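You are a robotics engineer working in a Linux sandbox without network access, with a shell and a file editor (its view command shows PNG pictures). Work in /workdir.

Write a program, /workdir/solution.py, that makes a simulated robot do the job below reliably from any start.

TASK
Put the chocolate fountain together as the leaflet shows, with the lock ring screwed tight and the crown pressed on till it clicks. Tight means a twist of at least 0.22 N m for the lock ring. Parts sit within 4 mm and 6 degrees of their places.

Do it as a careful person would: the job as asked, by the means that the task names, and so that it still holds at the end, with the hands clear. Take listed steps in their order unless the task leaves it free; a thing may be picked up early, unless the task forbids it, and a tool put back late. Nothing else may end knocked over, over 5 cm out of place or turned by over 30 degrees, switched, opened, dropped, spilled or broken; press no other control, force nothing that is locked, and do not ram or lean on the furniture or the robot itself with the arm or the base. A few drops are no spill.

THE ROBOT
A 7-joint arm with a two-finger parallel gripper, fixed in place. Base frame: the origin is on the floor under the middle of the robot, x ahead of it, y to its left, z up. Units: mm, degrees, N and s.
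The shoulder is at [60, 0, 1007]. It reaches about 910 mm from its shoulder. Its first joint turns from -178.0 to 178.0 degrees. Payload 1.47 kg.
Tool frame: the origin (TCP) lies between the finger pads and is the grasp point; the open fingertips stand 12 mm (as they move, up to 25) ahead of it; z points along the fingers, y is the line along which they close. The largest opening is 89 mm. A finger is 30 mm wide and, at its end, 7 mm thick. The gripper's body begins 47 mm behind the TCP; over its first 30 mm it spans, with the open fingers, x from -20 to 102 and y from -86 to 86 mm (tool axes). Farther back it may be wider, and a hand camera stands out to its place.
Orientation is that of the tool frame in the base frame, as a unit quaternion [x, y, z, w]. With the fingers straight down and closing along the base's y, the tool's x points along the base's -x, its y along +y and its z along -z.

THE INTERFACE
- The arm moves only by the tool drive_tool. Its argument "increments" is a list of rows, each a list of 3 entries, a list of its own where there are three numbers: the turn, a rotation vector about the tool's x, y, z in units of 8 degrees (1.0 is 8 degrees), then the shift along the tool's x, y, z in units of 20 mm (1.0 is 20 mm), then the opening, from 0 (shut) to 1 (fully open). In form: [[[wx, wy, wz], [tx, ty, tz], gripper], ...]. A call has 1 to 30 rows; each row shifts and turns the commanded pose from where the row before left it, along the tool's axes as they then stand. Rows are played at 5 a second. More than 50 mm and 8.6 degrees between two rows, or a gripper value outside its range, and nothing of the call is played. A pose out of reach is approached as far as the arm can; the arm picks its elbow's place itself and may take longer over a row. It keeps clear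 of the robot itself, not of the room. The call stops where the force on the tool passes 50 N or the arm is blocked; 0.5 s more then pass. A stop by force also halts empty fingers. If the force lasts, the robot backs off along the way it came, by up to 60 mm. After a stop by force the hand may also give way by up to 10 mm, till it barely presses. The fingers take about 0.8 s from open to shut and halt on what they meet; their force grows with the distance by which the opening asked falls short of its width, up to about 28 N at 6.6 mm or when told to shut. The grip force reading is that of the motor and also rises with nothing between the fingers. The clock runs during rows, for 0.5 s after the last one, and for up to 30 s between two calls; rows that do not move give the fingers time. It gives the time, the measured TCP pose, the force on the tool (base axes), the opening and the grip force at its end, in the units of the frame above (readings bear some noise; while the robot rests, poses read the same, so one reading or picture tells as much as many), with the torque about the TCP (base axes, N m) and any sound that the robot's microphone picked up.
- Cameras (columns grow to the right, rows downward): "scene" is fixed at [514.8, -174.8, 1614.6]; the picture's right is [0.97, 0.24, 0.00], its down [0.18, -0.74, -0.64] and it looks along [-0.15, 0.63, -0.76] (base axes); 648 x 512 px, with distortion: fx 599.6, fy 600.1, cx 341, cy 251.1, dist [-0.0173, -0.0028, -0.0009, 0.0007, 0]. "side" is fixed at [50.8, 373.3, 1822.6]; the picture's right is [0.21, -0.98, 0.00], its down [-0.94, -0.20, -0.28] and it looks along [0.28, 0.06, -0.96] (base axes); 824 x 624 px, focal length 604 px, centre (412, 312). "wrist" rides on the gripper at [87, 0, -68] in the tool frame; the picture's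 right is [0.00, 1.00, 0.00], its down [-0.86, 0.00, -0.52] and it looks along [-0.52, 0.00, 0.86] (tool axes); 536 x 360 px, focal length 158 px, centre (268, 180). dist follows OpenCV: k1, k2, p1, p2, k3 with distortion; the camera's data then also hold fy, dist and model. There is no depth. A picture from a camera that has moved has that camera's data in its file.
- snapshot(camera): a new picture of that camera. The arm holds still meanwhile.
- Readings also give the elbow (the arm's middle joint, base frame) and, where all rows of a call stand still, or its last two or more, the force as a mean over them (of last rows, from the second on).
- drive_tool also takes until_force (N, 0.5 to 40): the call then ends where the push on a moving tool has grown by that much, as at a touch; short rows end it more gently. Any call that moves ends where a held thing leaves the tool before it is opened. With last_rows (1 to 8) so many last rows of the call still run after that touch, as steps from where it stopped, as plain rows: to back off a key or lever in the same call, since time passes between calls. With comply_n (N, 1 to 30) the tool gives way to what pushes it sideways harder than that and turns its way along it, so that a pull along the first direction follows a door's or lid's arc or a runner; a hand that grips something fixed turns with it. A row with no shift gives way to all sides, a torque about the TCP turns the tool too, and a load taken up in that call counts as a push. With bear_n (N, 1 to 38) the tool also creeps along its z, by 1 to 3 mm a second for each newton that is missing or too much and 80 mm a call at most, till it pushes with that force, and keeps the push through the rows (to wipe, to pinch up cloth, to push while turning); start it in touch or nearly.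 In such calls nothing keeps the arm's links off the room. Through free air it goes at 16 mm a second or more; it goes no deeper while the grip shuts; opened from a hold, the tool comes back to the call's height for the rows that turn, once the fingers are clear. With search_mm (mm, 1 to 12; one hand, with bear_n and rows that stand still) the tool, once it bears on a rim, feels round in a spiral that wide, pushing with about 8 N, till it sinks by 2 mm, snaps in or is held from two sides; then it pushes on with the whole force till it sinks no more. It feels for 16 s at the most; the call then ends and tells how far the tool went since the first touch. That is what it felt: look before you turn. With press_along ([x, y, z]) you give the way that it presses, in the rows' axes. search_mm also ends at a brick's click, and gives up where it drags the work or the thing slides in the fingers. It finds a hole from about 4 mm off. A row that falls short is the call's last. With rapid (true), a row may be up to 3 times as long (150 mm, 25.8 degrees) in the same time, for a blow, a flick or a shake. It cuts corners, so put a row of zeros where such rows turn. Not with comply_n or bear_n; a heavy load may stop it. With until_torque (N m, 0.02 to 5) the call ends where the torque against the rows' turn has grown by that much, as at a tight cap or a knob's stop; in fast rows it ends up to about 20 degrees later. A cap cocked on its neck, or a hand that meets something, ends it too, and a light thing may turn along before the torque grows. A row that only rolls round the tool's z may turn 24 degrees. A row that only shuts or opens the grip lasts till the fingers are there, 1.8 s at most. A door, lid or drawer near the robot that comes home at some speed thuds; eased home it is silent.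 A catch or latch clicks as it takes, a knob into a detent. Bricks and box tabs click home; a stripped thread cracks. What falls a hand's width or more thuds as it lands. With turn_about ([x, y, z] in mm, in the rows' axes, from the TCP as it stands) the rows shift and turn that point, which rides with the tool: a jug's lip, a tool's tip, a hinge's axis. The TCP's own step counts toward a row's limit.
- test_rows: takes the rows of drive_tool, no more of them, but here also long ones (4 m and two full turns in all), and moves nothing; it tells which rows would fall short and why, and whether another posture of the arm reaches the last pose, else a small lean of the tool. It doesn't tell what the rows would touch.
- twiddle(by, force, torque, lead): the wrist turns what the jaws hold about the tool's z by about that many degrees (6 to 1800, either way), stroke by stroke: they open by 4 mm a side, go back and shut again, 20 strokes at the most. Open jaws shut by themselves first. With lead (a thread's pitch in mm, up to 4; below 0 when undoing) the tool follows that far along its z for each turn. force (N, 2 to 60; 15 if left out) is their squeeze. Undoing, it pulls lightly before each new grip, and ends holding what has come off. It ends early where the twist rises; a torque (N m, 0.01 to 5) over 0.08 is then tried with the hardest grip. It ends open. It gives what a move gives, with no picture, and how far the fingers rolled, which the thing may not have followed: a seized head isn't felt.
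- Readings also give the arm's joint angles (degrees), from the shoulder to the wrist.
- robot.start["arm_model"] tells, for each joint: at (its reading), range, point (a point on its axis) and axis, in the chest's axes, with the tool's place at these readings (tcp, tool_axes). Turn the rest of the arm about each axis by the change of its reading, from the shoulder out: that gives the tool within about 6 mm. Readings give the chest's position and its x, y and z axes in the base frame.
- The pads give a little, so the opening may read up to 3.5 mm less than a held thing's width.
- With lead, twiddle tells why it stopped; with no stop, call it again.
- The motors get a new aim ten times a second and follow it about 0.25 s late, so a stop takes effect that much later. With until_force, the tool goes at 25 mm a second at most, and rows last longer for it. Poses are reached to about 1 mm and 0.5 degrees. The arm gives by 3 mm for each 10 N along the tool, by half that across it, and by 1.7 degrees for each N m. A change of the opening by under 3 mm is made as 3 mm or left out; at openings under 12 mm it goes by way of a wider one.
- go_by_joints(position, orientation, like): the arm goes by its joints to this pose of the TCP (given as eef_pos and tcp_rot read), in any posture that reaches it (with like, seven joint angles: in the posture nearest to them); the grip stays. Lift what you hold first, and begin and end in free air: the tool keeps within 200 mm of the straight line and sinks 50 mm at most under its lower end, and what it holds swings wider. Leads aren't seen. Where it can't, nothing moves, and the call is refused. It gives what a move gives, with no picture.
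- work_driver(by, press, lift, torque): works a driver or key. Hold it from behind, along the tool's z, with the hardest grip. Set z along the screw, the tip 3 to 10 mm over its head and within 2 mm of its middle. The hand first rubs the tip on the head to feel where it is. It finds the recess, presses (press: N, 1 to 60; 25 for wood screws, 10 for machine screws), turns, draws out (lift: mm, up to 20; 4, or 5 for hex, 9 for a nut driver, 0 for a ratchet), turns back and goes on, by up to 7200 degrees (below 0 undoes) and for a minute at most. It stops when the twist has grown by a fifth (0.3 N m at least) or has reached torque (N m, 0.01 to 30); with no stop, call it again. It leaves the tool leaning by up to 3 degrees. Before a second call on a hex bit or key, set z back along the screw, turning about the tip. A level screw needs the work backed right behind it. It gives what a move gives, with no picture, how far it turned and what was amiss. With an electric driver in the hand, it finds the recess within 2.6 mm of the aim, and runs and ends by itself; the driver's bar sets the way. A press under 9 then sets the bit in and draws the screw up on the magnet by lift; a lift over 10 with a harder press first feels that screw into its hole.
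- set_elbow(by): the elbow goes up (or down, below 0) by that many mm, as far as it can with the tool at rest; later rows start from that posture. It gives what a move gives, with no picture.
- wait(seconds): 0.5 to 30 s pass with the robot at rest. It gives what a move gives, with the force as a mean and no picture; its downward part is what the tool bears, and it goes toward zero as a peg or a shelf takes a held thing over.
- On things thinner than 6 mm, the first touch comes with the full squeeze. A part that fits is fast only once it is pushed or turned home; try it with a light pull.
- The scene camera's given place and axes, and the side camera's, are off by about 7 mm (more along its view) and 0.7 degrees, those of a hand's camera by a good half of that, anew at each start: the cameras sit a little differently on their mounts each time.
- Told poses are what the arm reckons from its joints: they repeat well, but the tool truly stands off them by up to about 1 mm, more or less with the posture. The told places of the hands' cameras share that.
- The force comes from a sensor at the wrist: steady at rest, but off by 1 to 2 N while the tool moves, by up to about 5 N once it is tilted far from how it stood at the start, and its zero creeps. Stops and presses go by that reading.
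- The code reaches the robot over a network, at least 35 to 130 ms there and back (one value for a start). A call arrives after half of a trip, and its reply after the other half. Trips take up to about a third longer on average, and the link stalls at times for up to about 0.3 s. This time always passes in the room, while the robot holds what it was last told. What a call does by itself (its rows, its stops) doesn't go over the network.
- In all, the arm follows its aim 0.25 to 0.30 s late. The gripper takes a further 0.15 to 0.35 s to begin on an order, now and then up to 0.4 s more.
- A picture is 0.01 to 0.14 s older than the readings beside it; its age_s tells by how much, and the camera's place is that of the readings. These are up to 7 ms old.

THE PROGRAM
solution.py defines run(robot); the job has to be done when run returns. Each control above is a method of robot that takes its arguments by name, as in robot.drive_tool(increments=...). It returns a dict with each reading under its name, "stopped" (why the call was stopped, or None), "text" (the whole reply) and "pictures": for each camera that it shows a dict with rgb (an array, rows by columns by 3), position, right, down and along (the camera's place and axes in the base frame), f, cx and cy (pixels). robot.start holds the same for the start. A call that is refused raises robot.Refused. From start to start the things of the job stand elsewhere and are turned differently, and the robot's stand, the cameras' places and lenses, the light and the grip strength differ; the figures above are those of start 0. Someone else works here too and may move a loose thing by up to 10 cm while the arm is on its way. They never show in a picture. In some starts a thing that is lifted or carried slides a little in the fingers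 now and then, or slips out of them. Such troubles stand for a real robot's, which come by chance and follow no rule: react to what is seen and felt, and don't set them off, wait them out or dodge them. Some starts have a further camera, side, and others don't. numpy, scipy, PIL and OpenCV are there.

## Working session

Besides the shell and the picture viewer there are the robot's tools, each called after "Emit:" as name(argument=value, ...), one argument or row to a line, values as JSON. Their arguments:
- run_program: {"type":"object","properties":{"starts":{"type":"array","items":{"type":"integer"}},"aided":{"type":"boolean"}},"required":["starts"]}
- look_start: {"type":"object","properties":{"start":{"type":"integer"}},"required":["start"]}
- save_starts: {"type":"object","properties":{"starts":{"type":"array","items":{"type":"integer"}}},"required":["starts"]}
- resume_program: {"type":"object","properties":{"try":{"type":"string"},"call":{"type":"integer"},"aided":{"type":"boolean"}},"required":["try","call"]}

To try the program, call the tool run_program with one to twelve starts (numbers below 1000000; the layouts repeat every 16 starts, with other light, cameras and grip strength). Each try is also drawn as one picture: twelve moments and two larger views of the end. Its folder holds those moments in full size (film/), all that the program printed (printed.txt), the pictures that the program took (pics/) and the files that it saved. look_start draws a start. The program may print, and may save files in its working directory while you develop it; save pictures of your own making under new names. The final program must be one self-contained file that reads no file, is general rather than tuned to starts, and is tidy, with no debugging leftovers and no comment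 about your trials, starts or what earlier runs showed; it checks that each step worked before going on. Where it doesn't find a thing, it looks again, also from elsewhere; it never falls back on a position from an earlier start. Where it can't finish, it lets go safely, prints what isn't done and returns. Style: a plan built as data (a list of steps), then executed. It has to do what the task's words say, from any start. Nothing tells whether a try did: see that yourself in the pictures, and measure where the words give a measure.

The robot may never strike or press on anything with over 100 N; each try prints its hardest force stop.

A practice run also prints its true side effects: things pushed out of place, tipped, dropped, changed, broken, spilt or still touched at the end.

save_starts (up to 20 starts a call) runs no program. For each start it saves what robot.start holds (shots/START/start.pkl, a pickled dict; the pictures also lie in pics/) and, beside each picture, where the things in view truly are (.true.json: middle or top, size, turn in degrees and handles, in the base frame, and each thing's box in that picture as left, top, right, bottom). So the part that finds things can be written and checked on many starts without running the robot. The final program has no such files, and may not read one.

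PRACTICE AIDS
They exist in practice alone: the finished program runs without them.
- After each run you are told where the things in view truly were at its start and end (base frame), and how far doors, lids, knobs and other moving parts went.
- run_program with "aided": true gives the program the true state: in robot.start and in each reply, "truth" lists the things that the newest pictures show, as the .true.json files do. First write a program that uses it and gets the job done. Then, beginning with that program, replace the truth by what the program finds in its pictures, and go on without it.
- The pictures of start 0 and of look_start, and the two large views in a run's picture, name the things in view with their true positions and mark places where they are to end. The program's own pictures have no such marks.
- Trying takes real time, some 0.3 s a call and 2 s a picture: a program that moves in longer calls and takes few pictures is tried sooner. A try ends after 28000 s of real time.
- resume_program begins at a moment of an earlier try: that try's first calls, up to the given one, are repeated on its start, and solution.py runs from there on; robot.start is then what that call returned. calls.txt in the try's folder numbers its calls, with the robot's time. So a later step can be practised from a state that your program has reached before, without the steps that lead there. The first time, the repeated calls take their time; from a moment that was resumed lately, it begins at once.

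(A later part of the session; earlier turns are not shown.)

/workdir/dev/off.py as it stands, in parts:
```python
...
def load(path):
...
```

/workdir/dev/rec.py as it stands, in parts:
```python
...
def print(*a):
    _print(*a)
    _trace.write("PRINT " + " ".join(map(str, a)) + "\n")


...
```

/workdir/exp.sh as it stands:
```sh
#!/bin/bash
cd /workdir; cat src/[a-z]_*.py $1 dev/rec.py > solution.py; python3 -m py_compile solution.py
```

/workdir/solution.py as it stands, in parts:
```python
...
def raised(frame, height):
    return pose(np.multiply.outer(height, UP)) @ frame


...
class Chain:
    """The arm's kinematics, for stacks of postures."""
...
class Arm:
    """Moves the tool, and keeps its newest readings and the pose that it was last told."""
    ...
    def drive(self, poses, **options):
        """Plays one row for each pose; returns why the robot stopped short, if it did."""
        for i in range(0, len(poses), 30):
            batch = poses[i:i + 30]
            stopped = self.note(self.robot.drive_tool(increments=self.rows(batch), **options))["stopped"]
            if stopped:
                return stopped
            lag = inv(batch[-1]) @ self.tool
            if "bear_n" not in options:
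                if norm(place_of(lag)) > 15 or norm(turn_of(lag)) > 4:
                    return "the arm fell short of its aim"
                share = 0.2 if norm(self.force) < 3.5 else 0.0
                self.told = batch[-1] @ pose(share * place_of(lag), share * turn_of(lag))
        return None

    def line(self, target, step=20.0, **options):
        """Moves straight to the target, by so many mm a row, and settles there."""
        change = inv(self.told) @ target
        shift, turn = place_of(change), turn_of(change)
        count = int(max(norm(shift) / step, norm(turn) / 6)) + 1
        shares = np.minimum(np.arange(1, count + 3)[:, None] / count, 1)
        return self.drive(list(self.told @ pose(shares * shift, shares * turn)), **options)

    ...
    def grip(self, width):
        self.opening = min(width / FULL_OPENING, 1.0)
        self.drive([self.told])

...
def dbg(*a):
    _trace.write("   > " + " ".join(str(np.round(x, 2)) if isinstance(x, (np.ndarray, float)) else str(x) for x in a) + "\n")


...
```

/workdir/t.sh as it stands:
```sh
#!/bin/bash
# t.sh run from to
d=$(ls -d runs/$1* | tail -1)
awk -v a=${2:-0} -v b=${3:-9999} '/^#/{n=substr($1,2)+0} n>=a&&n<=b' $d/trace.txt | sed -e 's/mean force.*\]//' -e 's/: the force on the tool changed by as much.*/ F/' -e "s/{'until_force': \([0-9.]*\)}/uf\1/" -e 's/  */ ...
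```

```bash
cd /workdir; ./t.sh 013 85 100 | grep -v "again\|test"; echo ...;  ./t.sh 013 | grep "sunk\|PRINT"; ./t.sh 013 228 | grep -v "test\|snap $"
```

```text
#85 drive n7 t197.0 p[378.1,466.7,848.0] F[-0.1,-0.2,0.1] T[0.05,0.02,0.0] w66.4 g0.1 
#86 drive n1 t198.7 p[378.3,465.7,848.0] F[-0.3,0.0,0.3] T[-0.07,-0.05,0.03] w52.0 g27.7 
#87 drive n30 {'until_torque': 0.15} t205.3 p[378.2,466.3,847.0] F[-1.1,-1.7,2.4] T[0.49,-0.09,-0.01] w52.0 g28.4 
#88 drive n1 t206.7 p[378.7,465.4,846.3] F[0.2,0.0,0.3] T[0.01,0.04,0.0] w66.4 g0.1 
#89 drive n7 t208.6 p[378.2,466.4,846.6] F[0.0,0.5,0.2] T[-0.05,0.01,-0.01] w66.4 g0.0 
#90 drive n1 t210.5 p[378.1,466.0,846.2] F[-0.7,-0.6,0.6] T[-0.02,-0.07,-0.02] w52.4 g27.7 
#91 drive n30 {'until_torque': 0.15} t212.9 p[378.1,465.0,845.9] F[1.1,0.8,0.4] T[-0.15,-0.14,-0.15] w52.0 g27.2 stopped in row 9: the torque grew by the amount asked; the commanded pose is now the measured one
#92 drive n1 {'bear_n': 5} t213.7 p[377.9,465.5,845.8] F[-3.6,-3.9,3.4] T[0.21,-0.39,0.05] w52.0 g27.8 
#93 drive n1 {'bear_n': 5} t214.4 p[377.6,466.1,845.7] F[-1.8,-2.4,5.3] T[-0.21,0.16,0.33] w52.0 g28.0 
#94 drive n1 {'bear_n': 5} t215.2 p[377.5,466.4,845.7] F[-0.3,0.5,2.4] T[0.06,0.42,0.15] w52.0 g28.1 
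#95 drive n1 {'bear_n': 5} t216.0 p[377.6,466.9,845.6] F[-2.8,-1.8,7.6] T[-0.22,0.16,0.57] w52.0 g27.8 
#96 drive n1 t218.0 p[377.6,467.0,845.5] F[-0.1,-0.1,-0.2] T[0.03,-0.01,0.0] w78.4 g0.0 
#97 drive n9 t220.4 p[377.9,466.0,972.9] F[0.0,-0.2,0.2] T[0.04,0.0,0.0] w78.4 g0.1 
#98 snap {'base': ([377.0,466.0],755.0,-1.0,0),'basin': ([377.0,466.0],813.0,157.0,0),'lock ring': ([377.0,466.0],817.0,-74.0,0)}
 > fountain [377.07 465.7 816.17] lock ring [377.15 466.58 816.13] [0.08 0.59 0.43]
PRINT done: lock ring
 > route tower 0 25.0 25.0 1.16 [31. 20. 29. 94. -11. 69. -18.]
#100 drive n14 t227.4 p[18.7,604.5,974.6] F[-0.3,0.1,0.7] T[-0.01,-0.03,0.0] w78.4 g0.0 
...
 > sunk 0.87 [-0.2 1.01 -0. ]
PRINT done: basin
 > sunk 9.77 [0.57 0.57 -0. ]
PRINT done: lock ring
 > sunk -0.29 [-0.76 -0.74 0. ]
PRINT done: tower
 > sunk -1.95 [0.39 0.01 -0. ]
PRINT done: auger
 > sunk 1.13 [0.24 -0.44 -0. ]
PRINT done: large tier
 > sunk 1.58 [-0.05 -0.19 -0. ]
PRINT done: medium tier
 > sunk 1.69 [0.13 -0.17 -0. ]
PRINT done: small tier
 > sunk 2.32 [-0.13 -0.73 -0. ]
PRINT done: crown
#228 drive n12 t447.8 p[76.7,544.5,1053.1] F[0.4,-0.7,0.2] T[0.12,0.07,-0.01] w63.6 g0.1 
#229 drive n1 t449.2 p[76.8,544.5,1053.1] F[0.4,-0.7,0.4] T[0.11,0.07,-0.01] w77.6 g0.1 
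 > again crown 0.57641613 [76.13 544.96 760.52]
#231 drive n17 uf6 t459.3 p[75.4,545.3,830.4] F[1.0,-0.6,0.2] T[0.1,0.15,-0.01] w77.6 g0.1 
#232 snap {'crown': ([116.0,479.0],761.0,-45.0,0)}
 > again crown 0.27286214 [115.99 479.08 760.75]
#233 drive n14 t462.9 p[75.3,544.8,1052.6] F[0.2,-1.1,-0.1] T[0.17,0.03,-0.01] w77.6 g0.0 
 > route crown 0 100.0 100.0 1.36 [26. 21. 37. 90. -13. 74. -92.]
#235 drive n5 t467.4 p[116.2,479.1,1052.1] F[0.4,-0.6,0.3] T[0.1,0.07,-0.01] w77.6 g0.0 
#236 drive n1 t468.1 p[116.2,479.2,1052.1] F[0.4,-0.7,0.2] T[0.1,0.07,-0.01] w77.6 g0.1 
 > again crown 0.6002343 [116.21 478.45 760.83]
#238 drive n17 uf6 t478.2 p[115.6,478.6,830.1] F[-0.1,-0.6,-0.1] T[0.09,-0.01,-0.01] w77.6 g0.0 
 > again crown 0.4655394 [116.11 479. 760.83]
#240 drive n9 uf6 t480.7 p[115.9,478.5,799.2] F[0.2,-0.5,0.2] T[0.09,0.04,-0.01] w77.6 g0.1 
#241 drive n3 t481.9 p[116.0,478.6,799.4] F[0.2,-0.6,0.1] T[0.1,0.04,-0.01] w77.6 g0.1 
 > again crown 0.46001866 [115.94 478.97 760.85]
#243 drive n1 t484.0 p[116.0,478.6,799.5] F[0.3,-0.7,0.3] T[0.11,0.05,-0.01] w52.4 g27.6 
 > grasp err [0.04 0.38 0.24] [-0.22 -0.35 -0.01] width 52.4
#244 drive n7 t486.0 p[115.2,478.2,844.6] F[0.5,-0.7,-0.4] T[0.11,0.07,-0.02] w52.4 g28.0 
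#245 snap {'crown': ([116.0,478.0],806.0,-44.0,0)}
 > hold [0.17 -0.37 -0.66] [0.18 0.26 0. ] 0.40243164 centre [114.96 477.73 820.11] foot [114.9 477.69 806.61] lean 0.32
#246 drive n18 t490.3 p[376.5,466.8,1055.2] F[-0.3,-1.0,-0.1] T[0.16,-0.03,-0.01] w52.4 g28.0 
#247 drive n4 uf5 t491.7 p[377.2,467.0,1050.2] F[0.3,-0.8,0.4] T[0.13,0.05,-0.01] w52.4 g27.8 
#248 snap {'crown': ([378.0,467.0],1011.0,-72.0,0)}
 > hold [-0.02 0.26 0.05] [-0.03 0.09 0. ] 0.31506538 centre [377.02 467.02 1025.66] foot [377. 467.06 1012.16] lean 0.2
 > fountain [377.84 466.12 832.24] tower [377.72 466.14 832.23] [0. 0.59 0. 0.16 0.06 0.44 0.13 0.23]
 > offset [0.72 -0.92 -0. ] gap 55.7
#249 drive n3 t493.0 p[377.6,466.5,1049.0] F[0.3,-1.0,-0.3] T[0.15,0.04,-0.01] w52.4 g27.7 
 > offset [0.32 -0.42 -0. ] lean 0.2
#250 drive n10 uf5 t495.6 p[378.2,466.1,1012.5] F[0.5,-0.6,-0.6] T[0.1,0.08,-0.01] w52.4 g26.9 
#251 snap {'crown': ([379.0,466.0],974.0,-72.0,1)}
 > hold [-0.11 -0.04 0.21] [-0.02 0.21 -0. ] 0.26133883 centre [378.19 465.93 987.75] foot [378.2 465.93 974.25] lean 0.04
 > fountain [377.54 465.97 832.1 ] tower [377.65 466.31 832.1 ] [0. 0.6 0. 0.15 0.52 0.42 0.12 0.23]
 > offset [-0.55 0.38 -0. ] gap 17.92
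#252 drive n3 t496.9 p[377.4,466.7,1011.4] F[0.9,-0.4,-0.4] T[0.07,0.13,-0.01] w52.4 g27.5 
 > offset [0.25 -0.22 -0. ] lean 0.04
#253 drive n15 uf5 t499.8 p[377.6,467.1,996.9] F[-0.4,-0.4,0.5] T[0.07,0.01,-0.01] w52.4 g27.3 stopped in row 12 F
 > sunk 2.32 [-0.13 -0.73 -0. ]
#254 snap {'small tier': ([378.0,467.0],917.0,-41.0,0),'crown': ([378.0,467.0],958.0,-72.0,1)}
 > hold [-0.02 -0.22 0.01] [0.21 0.73 -0. ] 0.33332348 centre [377.46 466.82 972.14] foot [377.36 466.89 958.64] lean 0.52
#255 drive n3 t501.1 p[377.4,467.3,996.9] F[-0.5,-0.5,2.3] T[0.08,-0.03,-0.01] w52.4 g27.7 
#257 drive n3 t502.3 p[377.5,467.6,996.8] F[-0.6,-1.4,5.2] T[0.14,-0.02,-0.01] w52.4 g27.5 
#259 drive n3 t503.5 p[377.0,467.3,996.8] F[-0.8,-1.1,6.5] T[0.13,-0.03,-0.01] w52.4 g27.4 
#260 snap {'small tier': ([377.0,467.0],917.0,-41.0,0),'crown': ([378.0,467.0],958.0,-72.0,0)}
#261 drive n3 t504.8 p[377.1,467.5,996.7] F[-1.2,-2.1,9.2] T[0.14,0.01,0.0] w52.4 g28.0 
#263 drive n3 t506.0 p[377.2,467.4,996.7] F[-1.5,-1.8,10.5] T[0.16,0.04,-0.01] w52.4 g27.9 
#264 snap {'small tier': ([378.0,467.0],917.0,-41.0,0)}
#265 drive n3 t507.3 p[377.5,468.1,996.5] F[-1.8,-3.2,13.3] T[0.06,0.03,0.0] w52.4 g27.7 
#266 snap {'large tier': ([377.0,468.0],852.0,-18.0,0),'medium tier': ([378.0,467.0],885.0,-26.0,0),'crown': ([378.0,468.0],958.0,-71.0,0)}
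#267 drive n3 t508.5 p[377.7,468.1,996.5] F[-2.2,-3.1,14.7] T[0.08,0.04,0.0] w52.4 g27.6 
#268 snap {'tower': ([378.0,467.0],833.0,-83.0,0)}
#269 drive n3 t509.8 p[377.9,468.5,996.2] F[-2.3,-2.8,17.0] T[0.1,0.02,-0.01] w52.4 g27.9 
#270 snap {'tower': ([378.0,467.0],833.0,-83.0,1),'large tier': ([377.0,468.0],852.0,-18.0,1),'medium tier': ([378.0,467.0],884.0,-26.0,1),'small tier': ([378.0,468.0],917.0,-41.0,1),'crown': ([379.0,468.0],958.0,-71.0,1)}
#271 drive n3 t511.0 p[377.4,468.3,995.5] F[-1.7,-3.4,17.7] T[0.11,0.04,-0.01] w52.4 g27.6 
#272 snap {'tower': ([378.0,467.0],833.0,-83.0,0),'large tier': ([377.0,468.0],853.0,-18.0,0),'medium tier': ([378.0,467.0],885.0,-26.0,0),'small tier': ([378.0,468.0],917.0,-41.0,0),'crown': ([378.0,468.0],958.0,-71.0,0)}
#273 drive n3 t512.2 p[378.0,468.8,994.8] F[-1.8,-3.4,18.6] T[0.13,0.07,-0.02] w52.0 g27.1 
#274 snap {'tower': ([378.0,467.0],833.0,-83.0,1),'large tier': ([377.0,468.0],852.0,-18.0,1),'medium tier': ([378.0,467.0],884.0,-26.0,1),'small tier': ([378.0,468.0],917.0,-41.0,1),'crown': ([379.0,468.0],958.0,-70.0,1)}
#275 drive n3 t513.5 p[378.2,468.5,993.5] F[-2.0,-3.1,18.5] T[0.11,0.05,0.0] w52.0 g27.3 
#276 snap {'large tier': ([378.0,468.0],852.0,-17.0,1),'small tier': ([378.0,468.0],917.0,-40.0,1)}
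#277 drive n3 t514.7 p[378.1,468.8,991.6] F[-1.5,-3.6,18.8] T[0.1,0.05,-0.02] w52.0 g26.8 
#278 snap {'large tier': ([377.0,468.0],852.0,-17.0,1),'medium tier': ([378.0,467.0],884.0,-25.0,1),'lock ring': ([377.0,467.0],817.0,-74.0,0),'crown': ([379.0,468.0],958.0,-69.0,1)}
#279 snap {'medium tier': ([378.0,467.0],885.0,-25.0,1)}
 > hold [0.27 -0.07 -4.78] [1.09 0.51 0.51] 0.3173864 centre [377.55 468.5 971.62] foot [377.3 468.45 958.12] lean 1.08
#280 drive n1 t516.8 p[378.4,469.0,991.3] F[0.3,-0.8,-0.3] T[0.13,0.06,-0.01] w77.6 g0.0 
#281 drive n6 t518.5 p[378.1,468.5,1048.4] F[0.2,-0.6,-0.1] T[0.1,0.03,-0.01] w77.6 g0.1 
#282 snap {'tower': ([377.0,467.0],833.0,-83.0,0),'large tier': ([377.0,468.0],853.0,-17.0,0),'medium tier': ([378.0,467.0],885.0,-25.0,0),'small tier': ([378.0,467.0],917.0,-40.0,0),'lock ring': ([377.0,466.0],817.0,-74.0,0),'cro
 > fountain [377.63 466.63 956.67] crown [377.81 466.57 956.71] [0. 0.58 0. 0. 0.23 0.45 0.12 0.23 0.34]
PRINT done: crown
```

View /workdir/runs/013_start9/film.png

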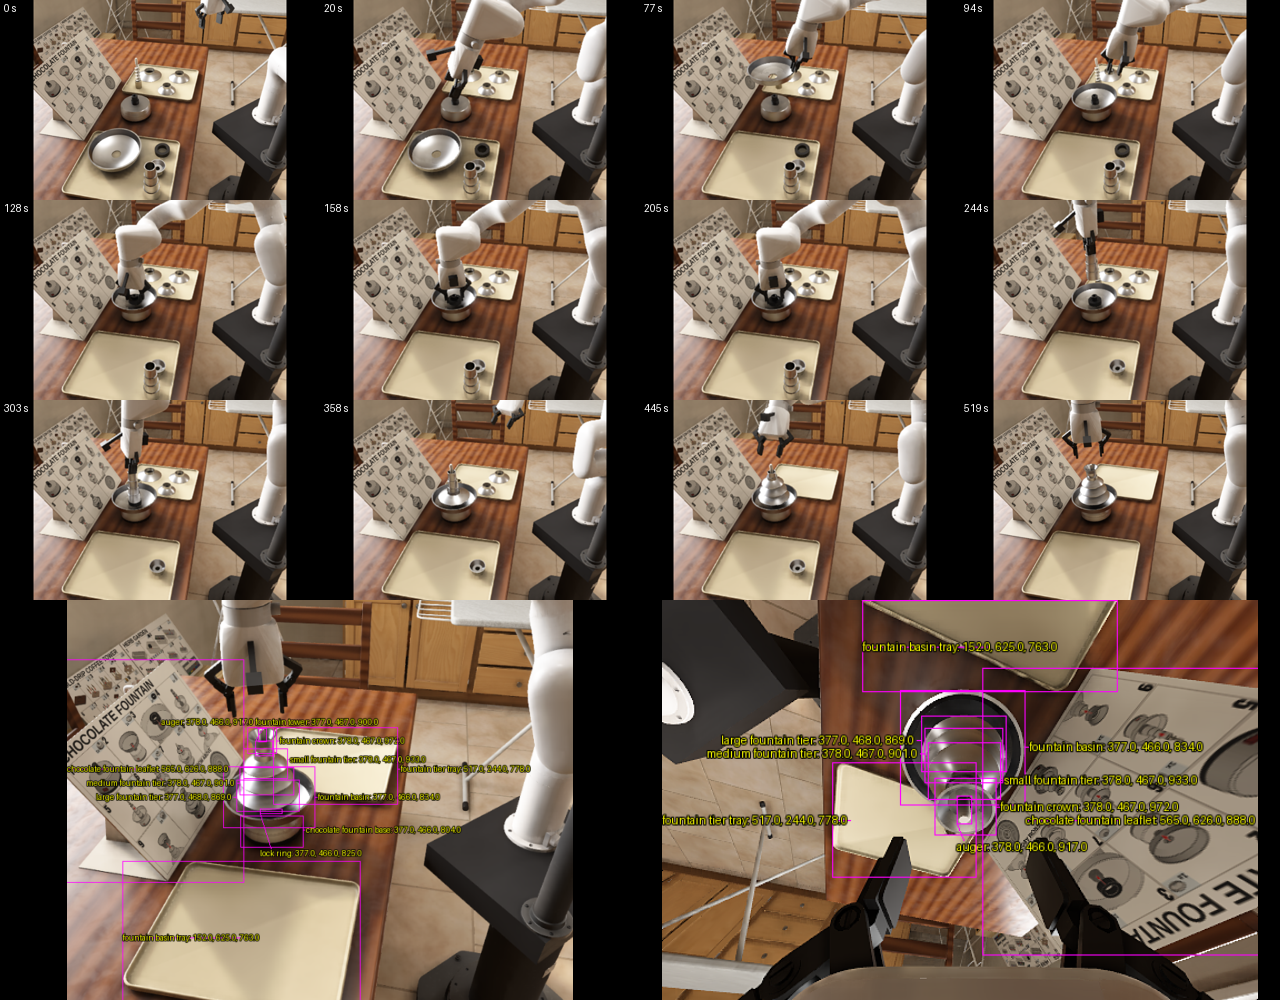

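```bash
cd /workdir; cat >> exp.sh <<'E'
sed -i 's/^        self.chain = Chain(robot.start)$/        self.chain = Chain(robot.start) if "arm_model" in robot.start else None/' solution.py
E
cat > tmp/e1.py <<'E'
def run(robot):
    arm=Arm(robot)
    def tr():
        r=robot.snapshot(camera='wrist'); dbg([(t['centre'],t['foot_top_z'],t['tilt']) for t in r['truth'] if 'crown' in t['name']])
    arm.line(raised(arm.tool,22)); arm.grip(44)
    arm.line(raised(arm.told,-15),step=2,until_force=4); tr()
    for k in range(16):
        arm.line(raised(arm.told,-1.5))
        if k%3==2: tr()
        if arm.force[2]>42: break
    tr()
    arm.line(raised(arm.tool,40)); tr()
E
./exp.sh tmp/e1.py
```

```text
(no output)
```

Emit:
resume_program(
  try="013_start9",
  call=280,
  aided=true,
)

```text
start 9: the program ran to its end; ended at 542 s after 28 calls; force stops 0; side effects: fountain crown is still touched; picture: runs/014_start9/film.png
truly, at the start (base frame, mm): chocolate fountain base middle [378.0, 465.0, 804.0], turned 0.0 degrees; fountain basin middle [215.0, 632.0, 782.0], turned -157.0 degrees; fountain tower middle [17.0, 602.0, 828.0], turned -44.0 degrees; auger middle [539.0, 367.0, 841.0], turned -47.0 degrees; large fountain tier middle [601.0, 268.0, 777.0], turned -47.0 degrees; medium fountain tier middle [494.0, 154.0, 777.0], turned -47.0 degrees; small fountain tier middle [440.0, 267.0, 777.0], turned -47.0 degrees; lock ring middle [136.0, 489.0, 769.0], turned -44.0 degrees; fountain crown middle [76.0, 546.0, 774.0], turned -44.0 degrees; fountain tier tray middle [517.0, 244.0, 778.0], turned -47.0 degrees
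truly, at the end (base frame, mm): chocolate fountain base middle [377.0, 466.0, 804.0], turned -1.0 degrees; fountain basin middle [377.0, 466.0, 834.0], turned 157.0 degrees; fountain tower middle [378.0, 467.0, 900.0], turned -83.0 degrees; auger middle [378.0, 466.0, 917.0], turned -28.0 degrees; large fountain tier middle [377.0, 468.0, 869.0], turned -17.0 degrees; medium fountain tier middle [378.0, 467.0, 901.0], turned -25.0 degrees; small fountain tier middle [378.0, 467.0, 933.0], turned -40.0 degrees; lock ring middle [377.0, 467.0, 825.0], turned -74.0 degrees; fountain crown middle [379.0, 469.0, 1011.0], turned -69.0 degrees; chocolate fountain leaflet middle [565.0, 626.0, 888.0], turned -45.0 degrees; fountain tier tray middle [517.0, 244.0, 778.0], turned -47.0 degrees; fountain basin tray middle [152.0, 625.0, 763.0], turned -44.0 degrees
```

```bash
cd /workdir; ./t.sh 014 | grep -v snap; grep -i "click\|sound\|heard" runs/013*/trace.txt
```

```text
#1 drive n4 t518.1 p[377.7,466.3,1000.7] F[0.3,-1.0,-0.5] T[0.16,0.05,-0.01] w77.6 g0.1 
#2 drive n1 t519.5 p[377.7,466.3,1000.7] F[0.1,-1.1,-0.3] T[0.16,0.03,-0.01] w52.0 g20.5 
#3 drive n10 uf4 t520.8 p[377.8,466.6,1000.7] F[0.1,-1.1,0.1] T[0.14,0.06,0.0] w52.0 g27.3 stopped in row 4 F
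 > [([378.0,467.0,972.0],[958.0,985.0],0)]
#5 drive n3 t522.0 p[377.9,466.7,1000.7] F[0.1,-1.4,3.0] T[0.11,0.1,-0.01] w52.0 g27.3 
#6 drive n3 t523.2 p[377.9,466.8,1000.7] F[-0.1,-1.8,4.4] T[0.07,0.12,0.0] w52.0 g27.5 
#7 drive n3 t524.4 p[378.0,467.2,1000.5] F[-0.5,-2.4,5.9] T[0.06,0.12,-0.01] w52.0 g27.4 
 > [([378.0,467.0,972.0],[958.0,985.0],0)]
#9 drive n3 t525.6 p[378.0,467.3,1000.4] F[-0.7,-3.1,8.7] T[0.0,0.18,0.0] w52.0 g27.7 
#10 drive n3 t526.8 p[377.9,467.1,1000.4] F[-0.3,-2.1,10.2] T[-0.03,0.16,0.0] w52.0 g26.9 
#11 drive n3 t528.0 p[378.0,467.3,1000.3] F[-1.1,-3.1,13.0] T[-0.08,0.15,0.0] w52.0 g27.5 
 > [([378.0,468.0,972.0],[958.0,985.0],0)]
#13 drive n3 t529.2 p[378.0,467.3,1000.2] F[-1.0,-2.8,14.4] T[-0.1,0.14,0.0] w52.0 g27.5 
#14 drive n3 t530.4 p[378.2,467.5,1000.0] F[-1.1,-3.4,16.6] T[-0.02,0.13,-0.01] w52.0 g27.4 
#15 drive n3 t531.6 p[378.4,467.7,999.7] F[-1.2,-3.7,17.9] T[0.01,0.1,0.0] w52.0 g27.1 
 > [([378.0,468.0,971.0],[958.0,985.0],0)]
#17 drive n3 t532.8 p[378.3,468.2,999.0] F[-1.0,-3.5,19.0] T[0.05,0.1,0.0] w52.0 g27.4 
#18 drive n3 t534.0 p[378.5,467.9,997.7] F[-1.0,-3.5,19.1] T[0.06,0.09,0.0] w52.0 g27.4 
#19 drive n3 t535.1 p[378.4,467.9,995.9] F[-1.6,-4.1,18.8] T[0.15,0.02,0.0] w52.0 g26.9 
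 > [([378.0,468.0,972.0],[958.0,985.0],1)]
#21 drive n3 t536.4 p[378.7,468.2,995.0] F[-1.5,-4.0,18.8] T[0.11,0.05,0.01] w52.0 g27.7 
#22 drive n3 t537.6 p[378.7,468.3,993.4] F[-1.5,-4.1,18.9] T[0.11,0.06,0.0] w51.6 g26.6 
#23 drive n3 t538.7 p[378.6,468.4,992.0] F[-1.1,-3.8,18.8] T[0.08,0.1,0.0] w51.6 g26.8 
 > [([378.0,469.0,972.0],[958.0,986.0],1)]
#25 drive n3 t540.0 p[379.1,468.6,990.3] F[-0.9,-4.1,19.0] T[0.13,0.1,0.0] w51.6 g27.1 
 > [([379.0,469.0,972.0],[958.0,986.0],1)]
#27 drive n5 t541.6 p[378.9,469.2,1029.9] F[0.0,-0.7,-0.7] T[0.1,0.0,0.0] w51.6 g27.1 
 > [([379.0,469.0,1011.0],[997.0,1025.0],1)]
```

```bash
cd /workdir; cat > tmp/e1.py <<'E'
def run(robot):
    arm=Arm(robot)
    def tr():
        r=robot.snapshot(camera='wrist'); dbg([(t['centre'],t['foot_top_z'],t['tilt']) for t in r['truth'] if 'crown' in t['name']])
    arm.told=raised(arm.told,-12.6)
    arm.line(raised(arm.tool,22)); arm.grip(44)
    arm.line(raised(arm.told,-15),step=2,until_force=4); tr()
    for k in range(16):
        arm.line(raised(arm.told,-2))
        if k%4==3: tr()
        if arm.force[2]>42: break
    tr()
    arm.line(raised(arm.tool,40)); tr()
E
./exp.sh tmp/e1.py; sed -i 's/norm(place_of(lag)) > 15/norm(place_of(lag)) > 45/' solution.py
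```

```text
(no output)
```

Emit:
resume_program(
  try="013_start9",
  call=280,
  aided=true,
)

```text
start 9: the program ran to its end; ended at 547 s after 27 calls; force stops 0; side effects: none; picture: runs/015_start9/film.png
truly, at the start (base frame, mm): chocolate fountain base middle [378.0, 465.0, 804.0], turned 0.0 degrees; fountain basin middle [215.0, 632.0, 782.0], turned -157.0 degrees; fountain tower middle [17.0, 602.0, 828.0], turned -44.0 degrees; auger middle [539.0, 367.0, 841.0], turned -47.0 degrees; large fountain tier middle [601.0, 268.0, 777.0], turned -47.0 degrees; medium fountain tier middle [494.0, 154.0, 777.0], turned -47.0 degrees; small fountain tier middle [440.0, 267.0, 777.0], turned -47.0 degrees; lock ring middle [136.0, 489.0, 769.0], turned -44.0 degrees; fountain crown middle [76.0, 546.0, 774.0], turned -44.0 degrees; fountain tier tray middle [517.0, 244.0, 778.0], turned -47.0 degrees
truly, at the end (base frame, mm): chocolate fountain base middle [377.0, 466.0, 804.0], turned -1.0 degrees; fountain basin middle [377.0, 466.0, 834.0], turned 157.0 degrees; fountain tower middle [378.0, 467.0, 900.0], turned -83.0 degrees; auger middle [378.0, 466.0, 917.0], turned -28.0 degrees; large fountain tier middle [378.0, 468.0, 869.0], turned -17.0 degrees; medium fountain tier middle [378.0, 467.0, 901.0], turned -25.0 degrees; small fountain tier middle [378.0, 467.0, 933.0], turned -40.0 degrees; lock ring middle [377.0, 467.0, 825.0], turned -74.0 degrees; fountain crown middle [378.0, 467.0, 970.0], turned -69.0 degrees; chocolate fountain leaflet middle [565.0, 626.0, 888.0], turned -45.0 degrees; fountain tier tray middle [517.0, 244.0, 778.0], turned -47.0 degrees; fountain basin tray middle [152.0, 625.0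, 763.0], turned -44.0 degrees
```

```bash
cd /workdir; ./t.sh 015 | grep -v snap
```

```text
#1 drive n4 t518.1 p[377.5,466.7,1013.5] F[0.3,-0.8,-0.4] T[0.13,0.05,-0.01] w77.6 g0.1 
#2 drive n1 t519.5 p[377.5,466.7,1013.4] F[0.3,-0.7,-0.4] T[0.11,0.04,-0.01] w43.6 g0.0 
#3 drive n10 uf4 t521.0 p[377.6,467.2,1008.8] F[0.1,-1.1,0.5] T[0.14,0.04,-0.01] w43.6 g0.8 stopped in row 5 F
 > [([378.0,467.0,972.0],[958.0,985.0],0)]
#5 drive n3 t522.2 p[377.5,467.3,1008.7] F[-0.1,-1.4,3.1] T[0.11,0.06,-0.01] w44.0 g0.2 
#6 drive n3 t523.4 p[377.8,467.4,1008.7] F[-1.1,-1.8,6.0] T[0.07,0.13,-0.01] w44.0 g1.2 
#7 drive n3 t524.6 p[377.9,467.7,1008.5] F[-1.1,-2.7,8.8] T[-0.01,0.13,-0.01] w44.0 g1.3 
#8 drive n3 t525.8 p[378.2,467.8,1008.4] F[-1.9,-3.0,11.6] T[-0.07,0.19,-0.01] w44.4 g2.0 
 > [([378.0,468.0,972.0],[958.0,985.0],0)]
#10 drive n3 t527.0 p[377.9,467.8,1008.3] F[-1.0,-3.1,14.0] T[-0.13,0.21,0.0] w44.8 g2.8 
#12 drive n3 t530.5 p[377.8,468.7,1007.8] F[-1.2,-1.6,17.5] T[-0.18,0.25,-0.04] w40.4 g4.8 
#13 drive n3 t532.4 p[377.9,469.0,1007.3] F[-1.5,-2.7,20.6] T[-0.1,0.3,-0.03] w42.8 g6.3 
 > [([378.0,467.0,970.0],[957.0,984.0],0)]
#15 drive n3 t534.3 p[377.9,468.9,1007.5] F[-2.8,-4.4,23.7] T[-0.28,0.37,-0.03] w42.0 g5.4 
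#16 drive n3 t535.5 p[378.0,469.0,1007.4] F[-3.4,-5.1,26.3] T[-0.38,0.4,-0.02] w42.0 g5.5 
#17 drive n3 t536.7 p[378.0,469.1,1007.3] F[-3.8,-5.8,29.3] T[-0.47,0.44,-0.01] w42.4 g6.0 
#18 drive n3 t537.9 p[377.8,468.5,1007.2] F[-3.6,-5.9,31.8] T[-0.4,0.44,-0.01] w42.8 g7.4 
 > [([378.0,467.0,970.0],[957.0,984.0],0)]
#20 drive n3 t539.9 p[378.2,468.8,1006.6] F[-4.5,-8.2,33.7] T[-0.35,0.58,-0.01] w46.4 g9.5 
#21 drive n3 t541.6 p[378.0,468.7,1007.1] F[-4.0,-7.2,35.8] T[-0.43,0.53,-0.02] w44.0 g9.8 
#22 drive n3 t543.7 p[378.6,469.7,1008.3] F[0.5,-0.6,3.1] T[0.04,0.19,-0.01] w39.6 g0.1 stopped in row 2: the held thing left the tool; the commanded pose is now the measured one
#23 drive n3 t544.9 p[378.6,469.8,1007.2] F[0.5,-1.0,5.8] T[-0.04,0.22,-0.01] w44.8 g0.8 
 > [([378.0,467.0,970.0],[957.0,984.0],0)]
 > [([378.0,467.0,970.0],[957.0,984.0],0)]
#26 drive n5 t546.6 p[378.0,469.2,1044.1] F[0.1,-0.5,-0.2] T[0.08,0.01,0.0] w44.0 g0.1 
 > [([378.0,467.0,970.0],[957.0,984.0],0)]
```

```bash
cd /workdir; grep '^#11 ' runs/015*/trace.txt; python3 -c "
import pickle
L=pickle.load(open('runs/015_start9/log.pkl','rb'))
print({k:v for k,v in L[11][2].items() if k not in ('truth','pictures','text')})"; grep -n "drive.*snap" runs/01[23]*/trace.txt | cut -c1-300
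```

```text
#11 drive n3  t528.8 p[377.5, 467.7, 1005.5] F[-1.6, -0.7, 8.8] T[0.18, -0.03, 0.0] w50.8 g9.8 heard: snap
{'stopped': None, 't': 528.8, 'eef_pos': [377.5, 467.7, 1005.5], 'tcp_rot': [0.208, 0.978, 0.0, 0.002], 'ft_force': [-1.6, -0.7, 8.8], 'mean force': [-1.91, -3.11, 14.81], 'wrist_torque': [0.18, -0.03, 0.0], 'width': 50.8, 'grasp_force': 9.8, 'joint angles': [30.7, 20.0, 30.8, 87.9, -10.7, 75.0, -93.2], 'elbow': [169.0, 96.1, 1267.0], "joints allow a turn about the tool's z of": [280.0, -110.0], 'chest position': [-0.2, -0.1, 1006.8], 'chest axes': [[1.0, 0.0, 0.0002], [0.0, 1.0, 0.0002], [-0.0002, -0.0002, 1.0]], 'heard': 'snap'}
```

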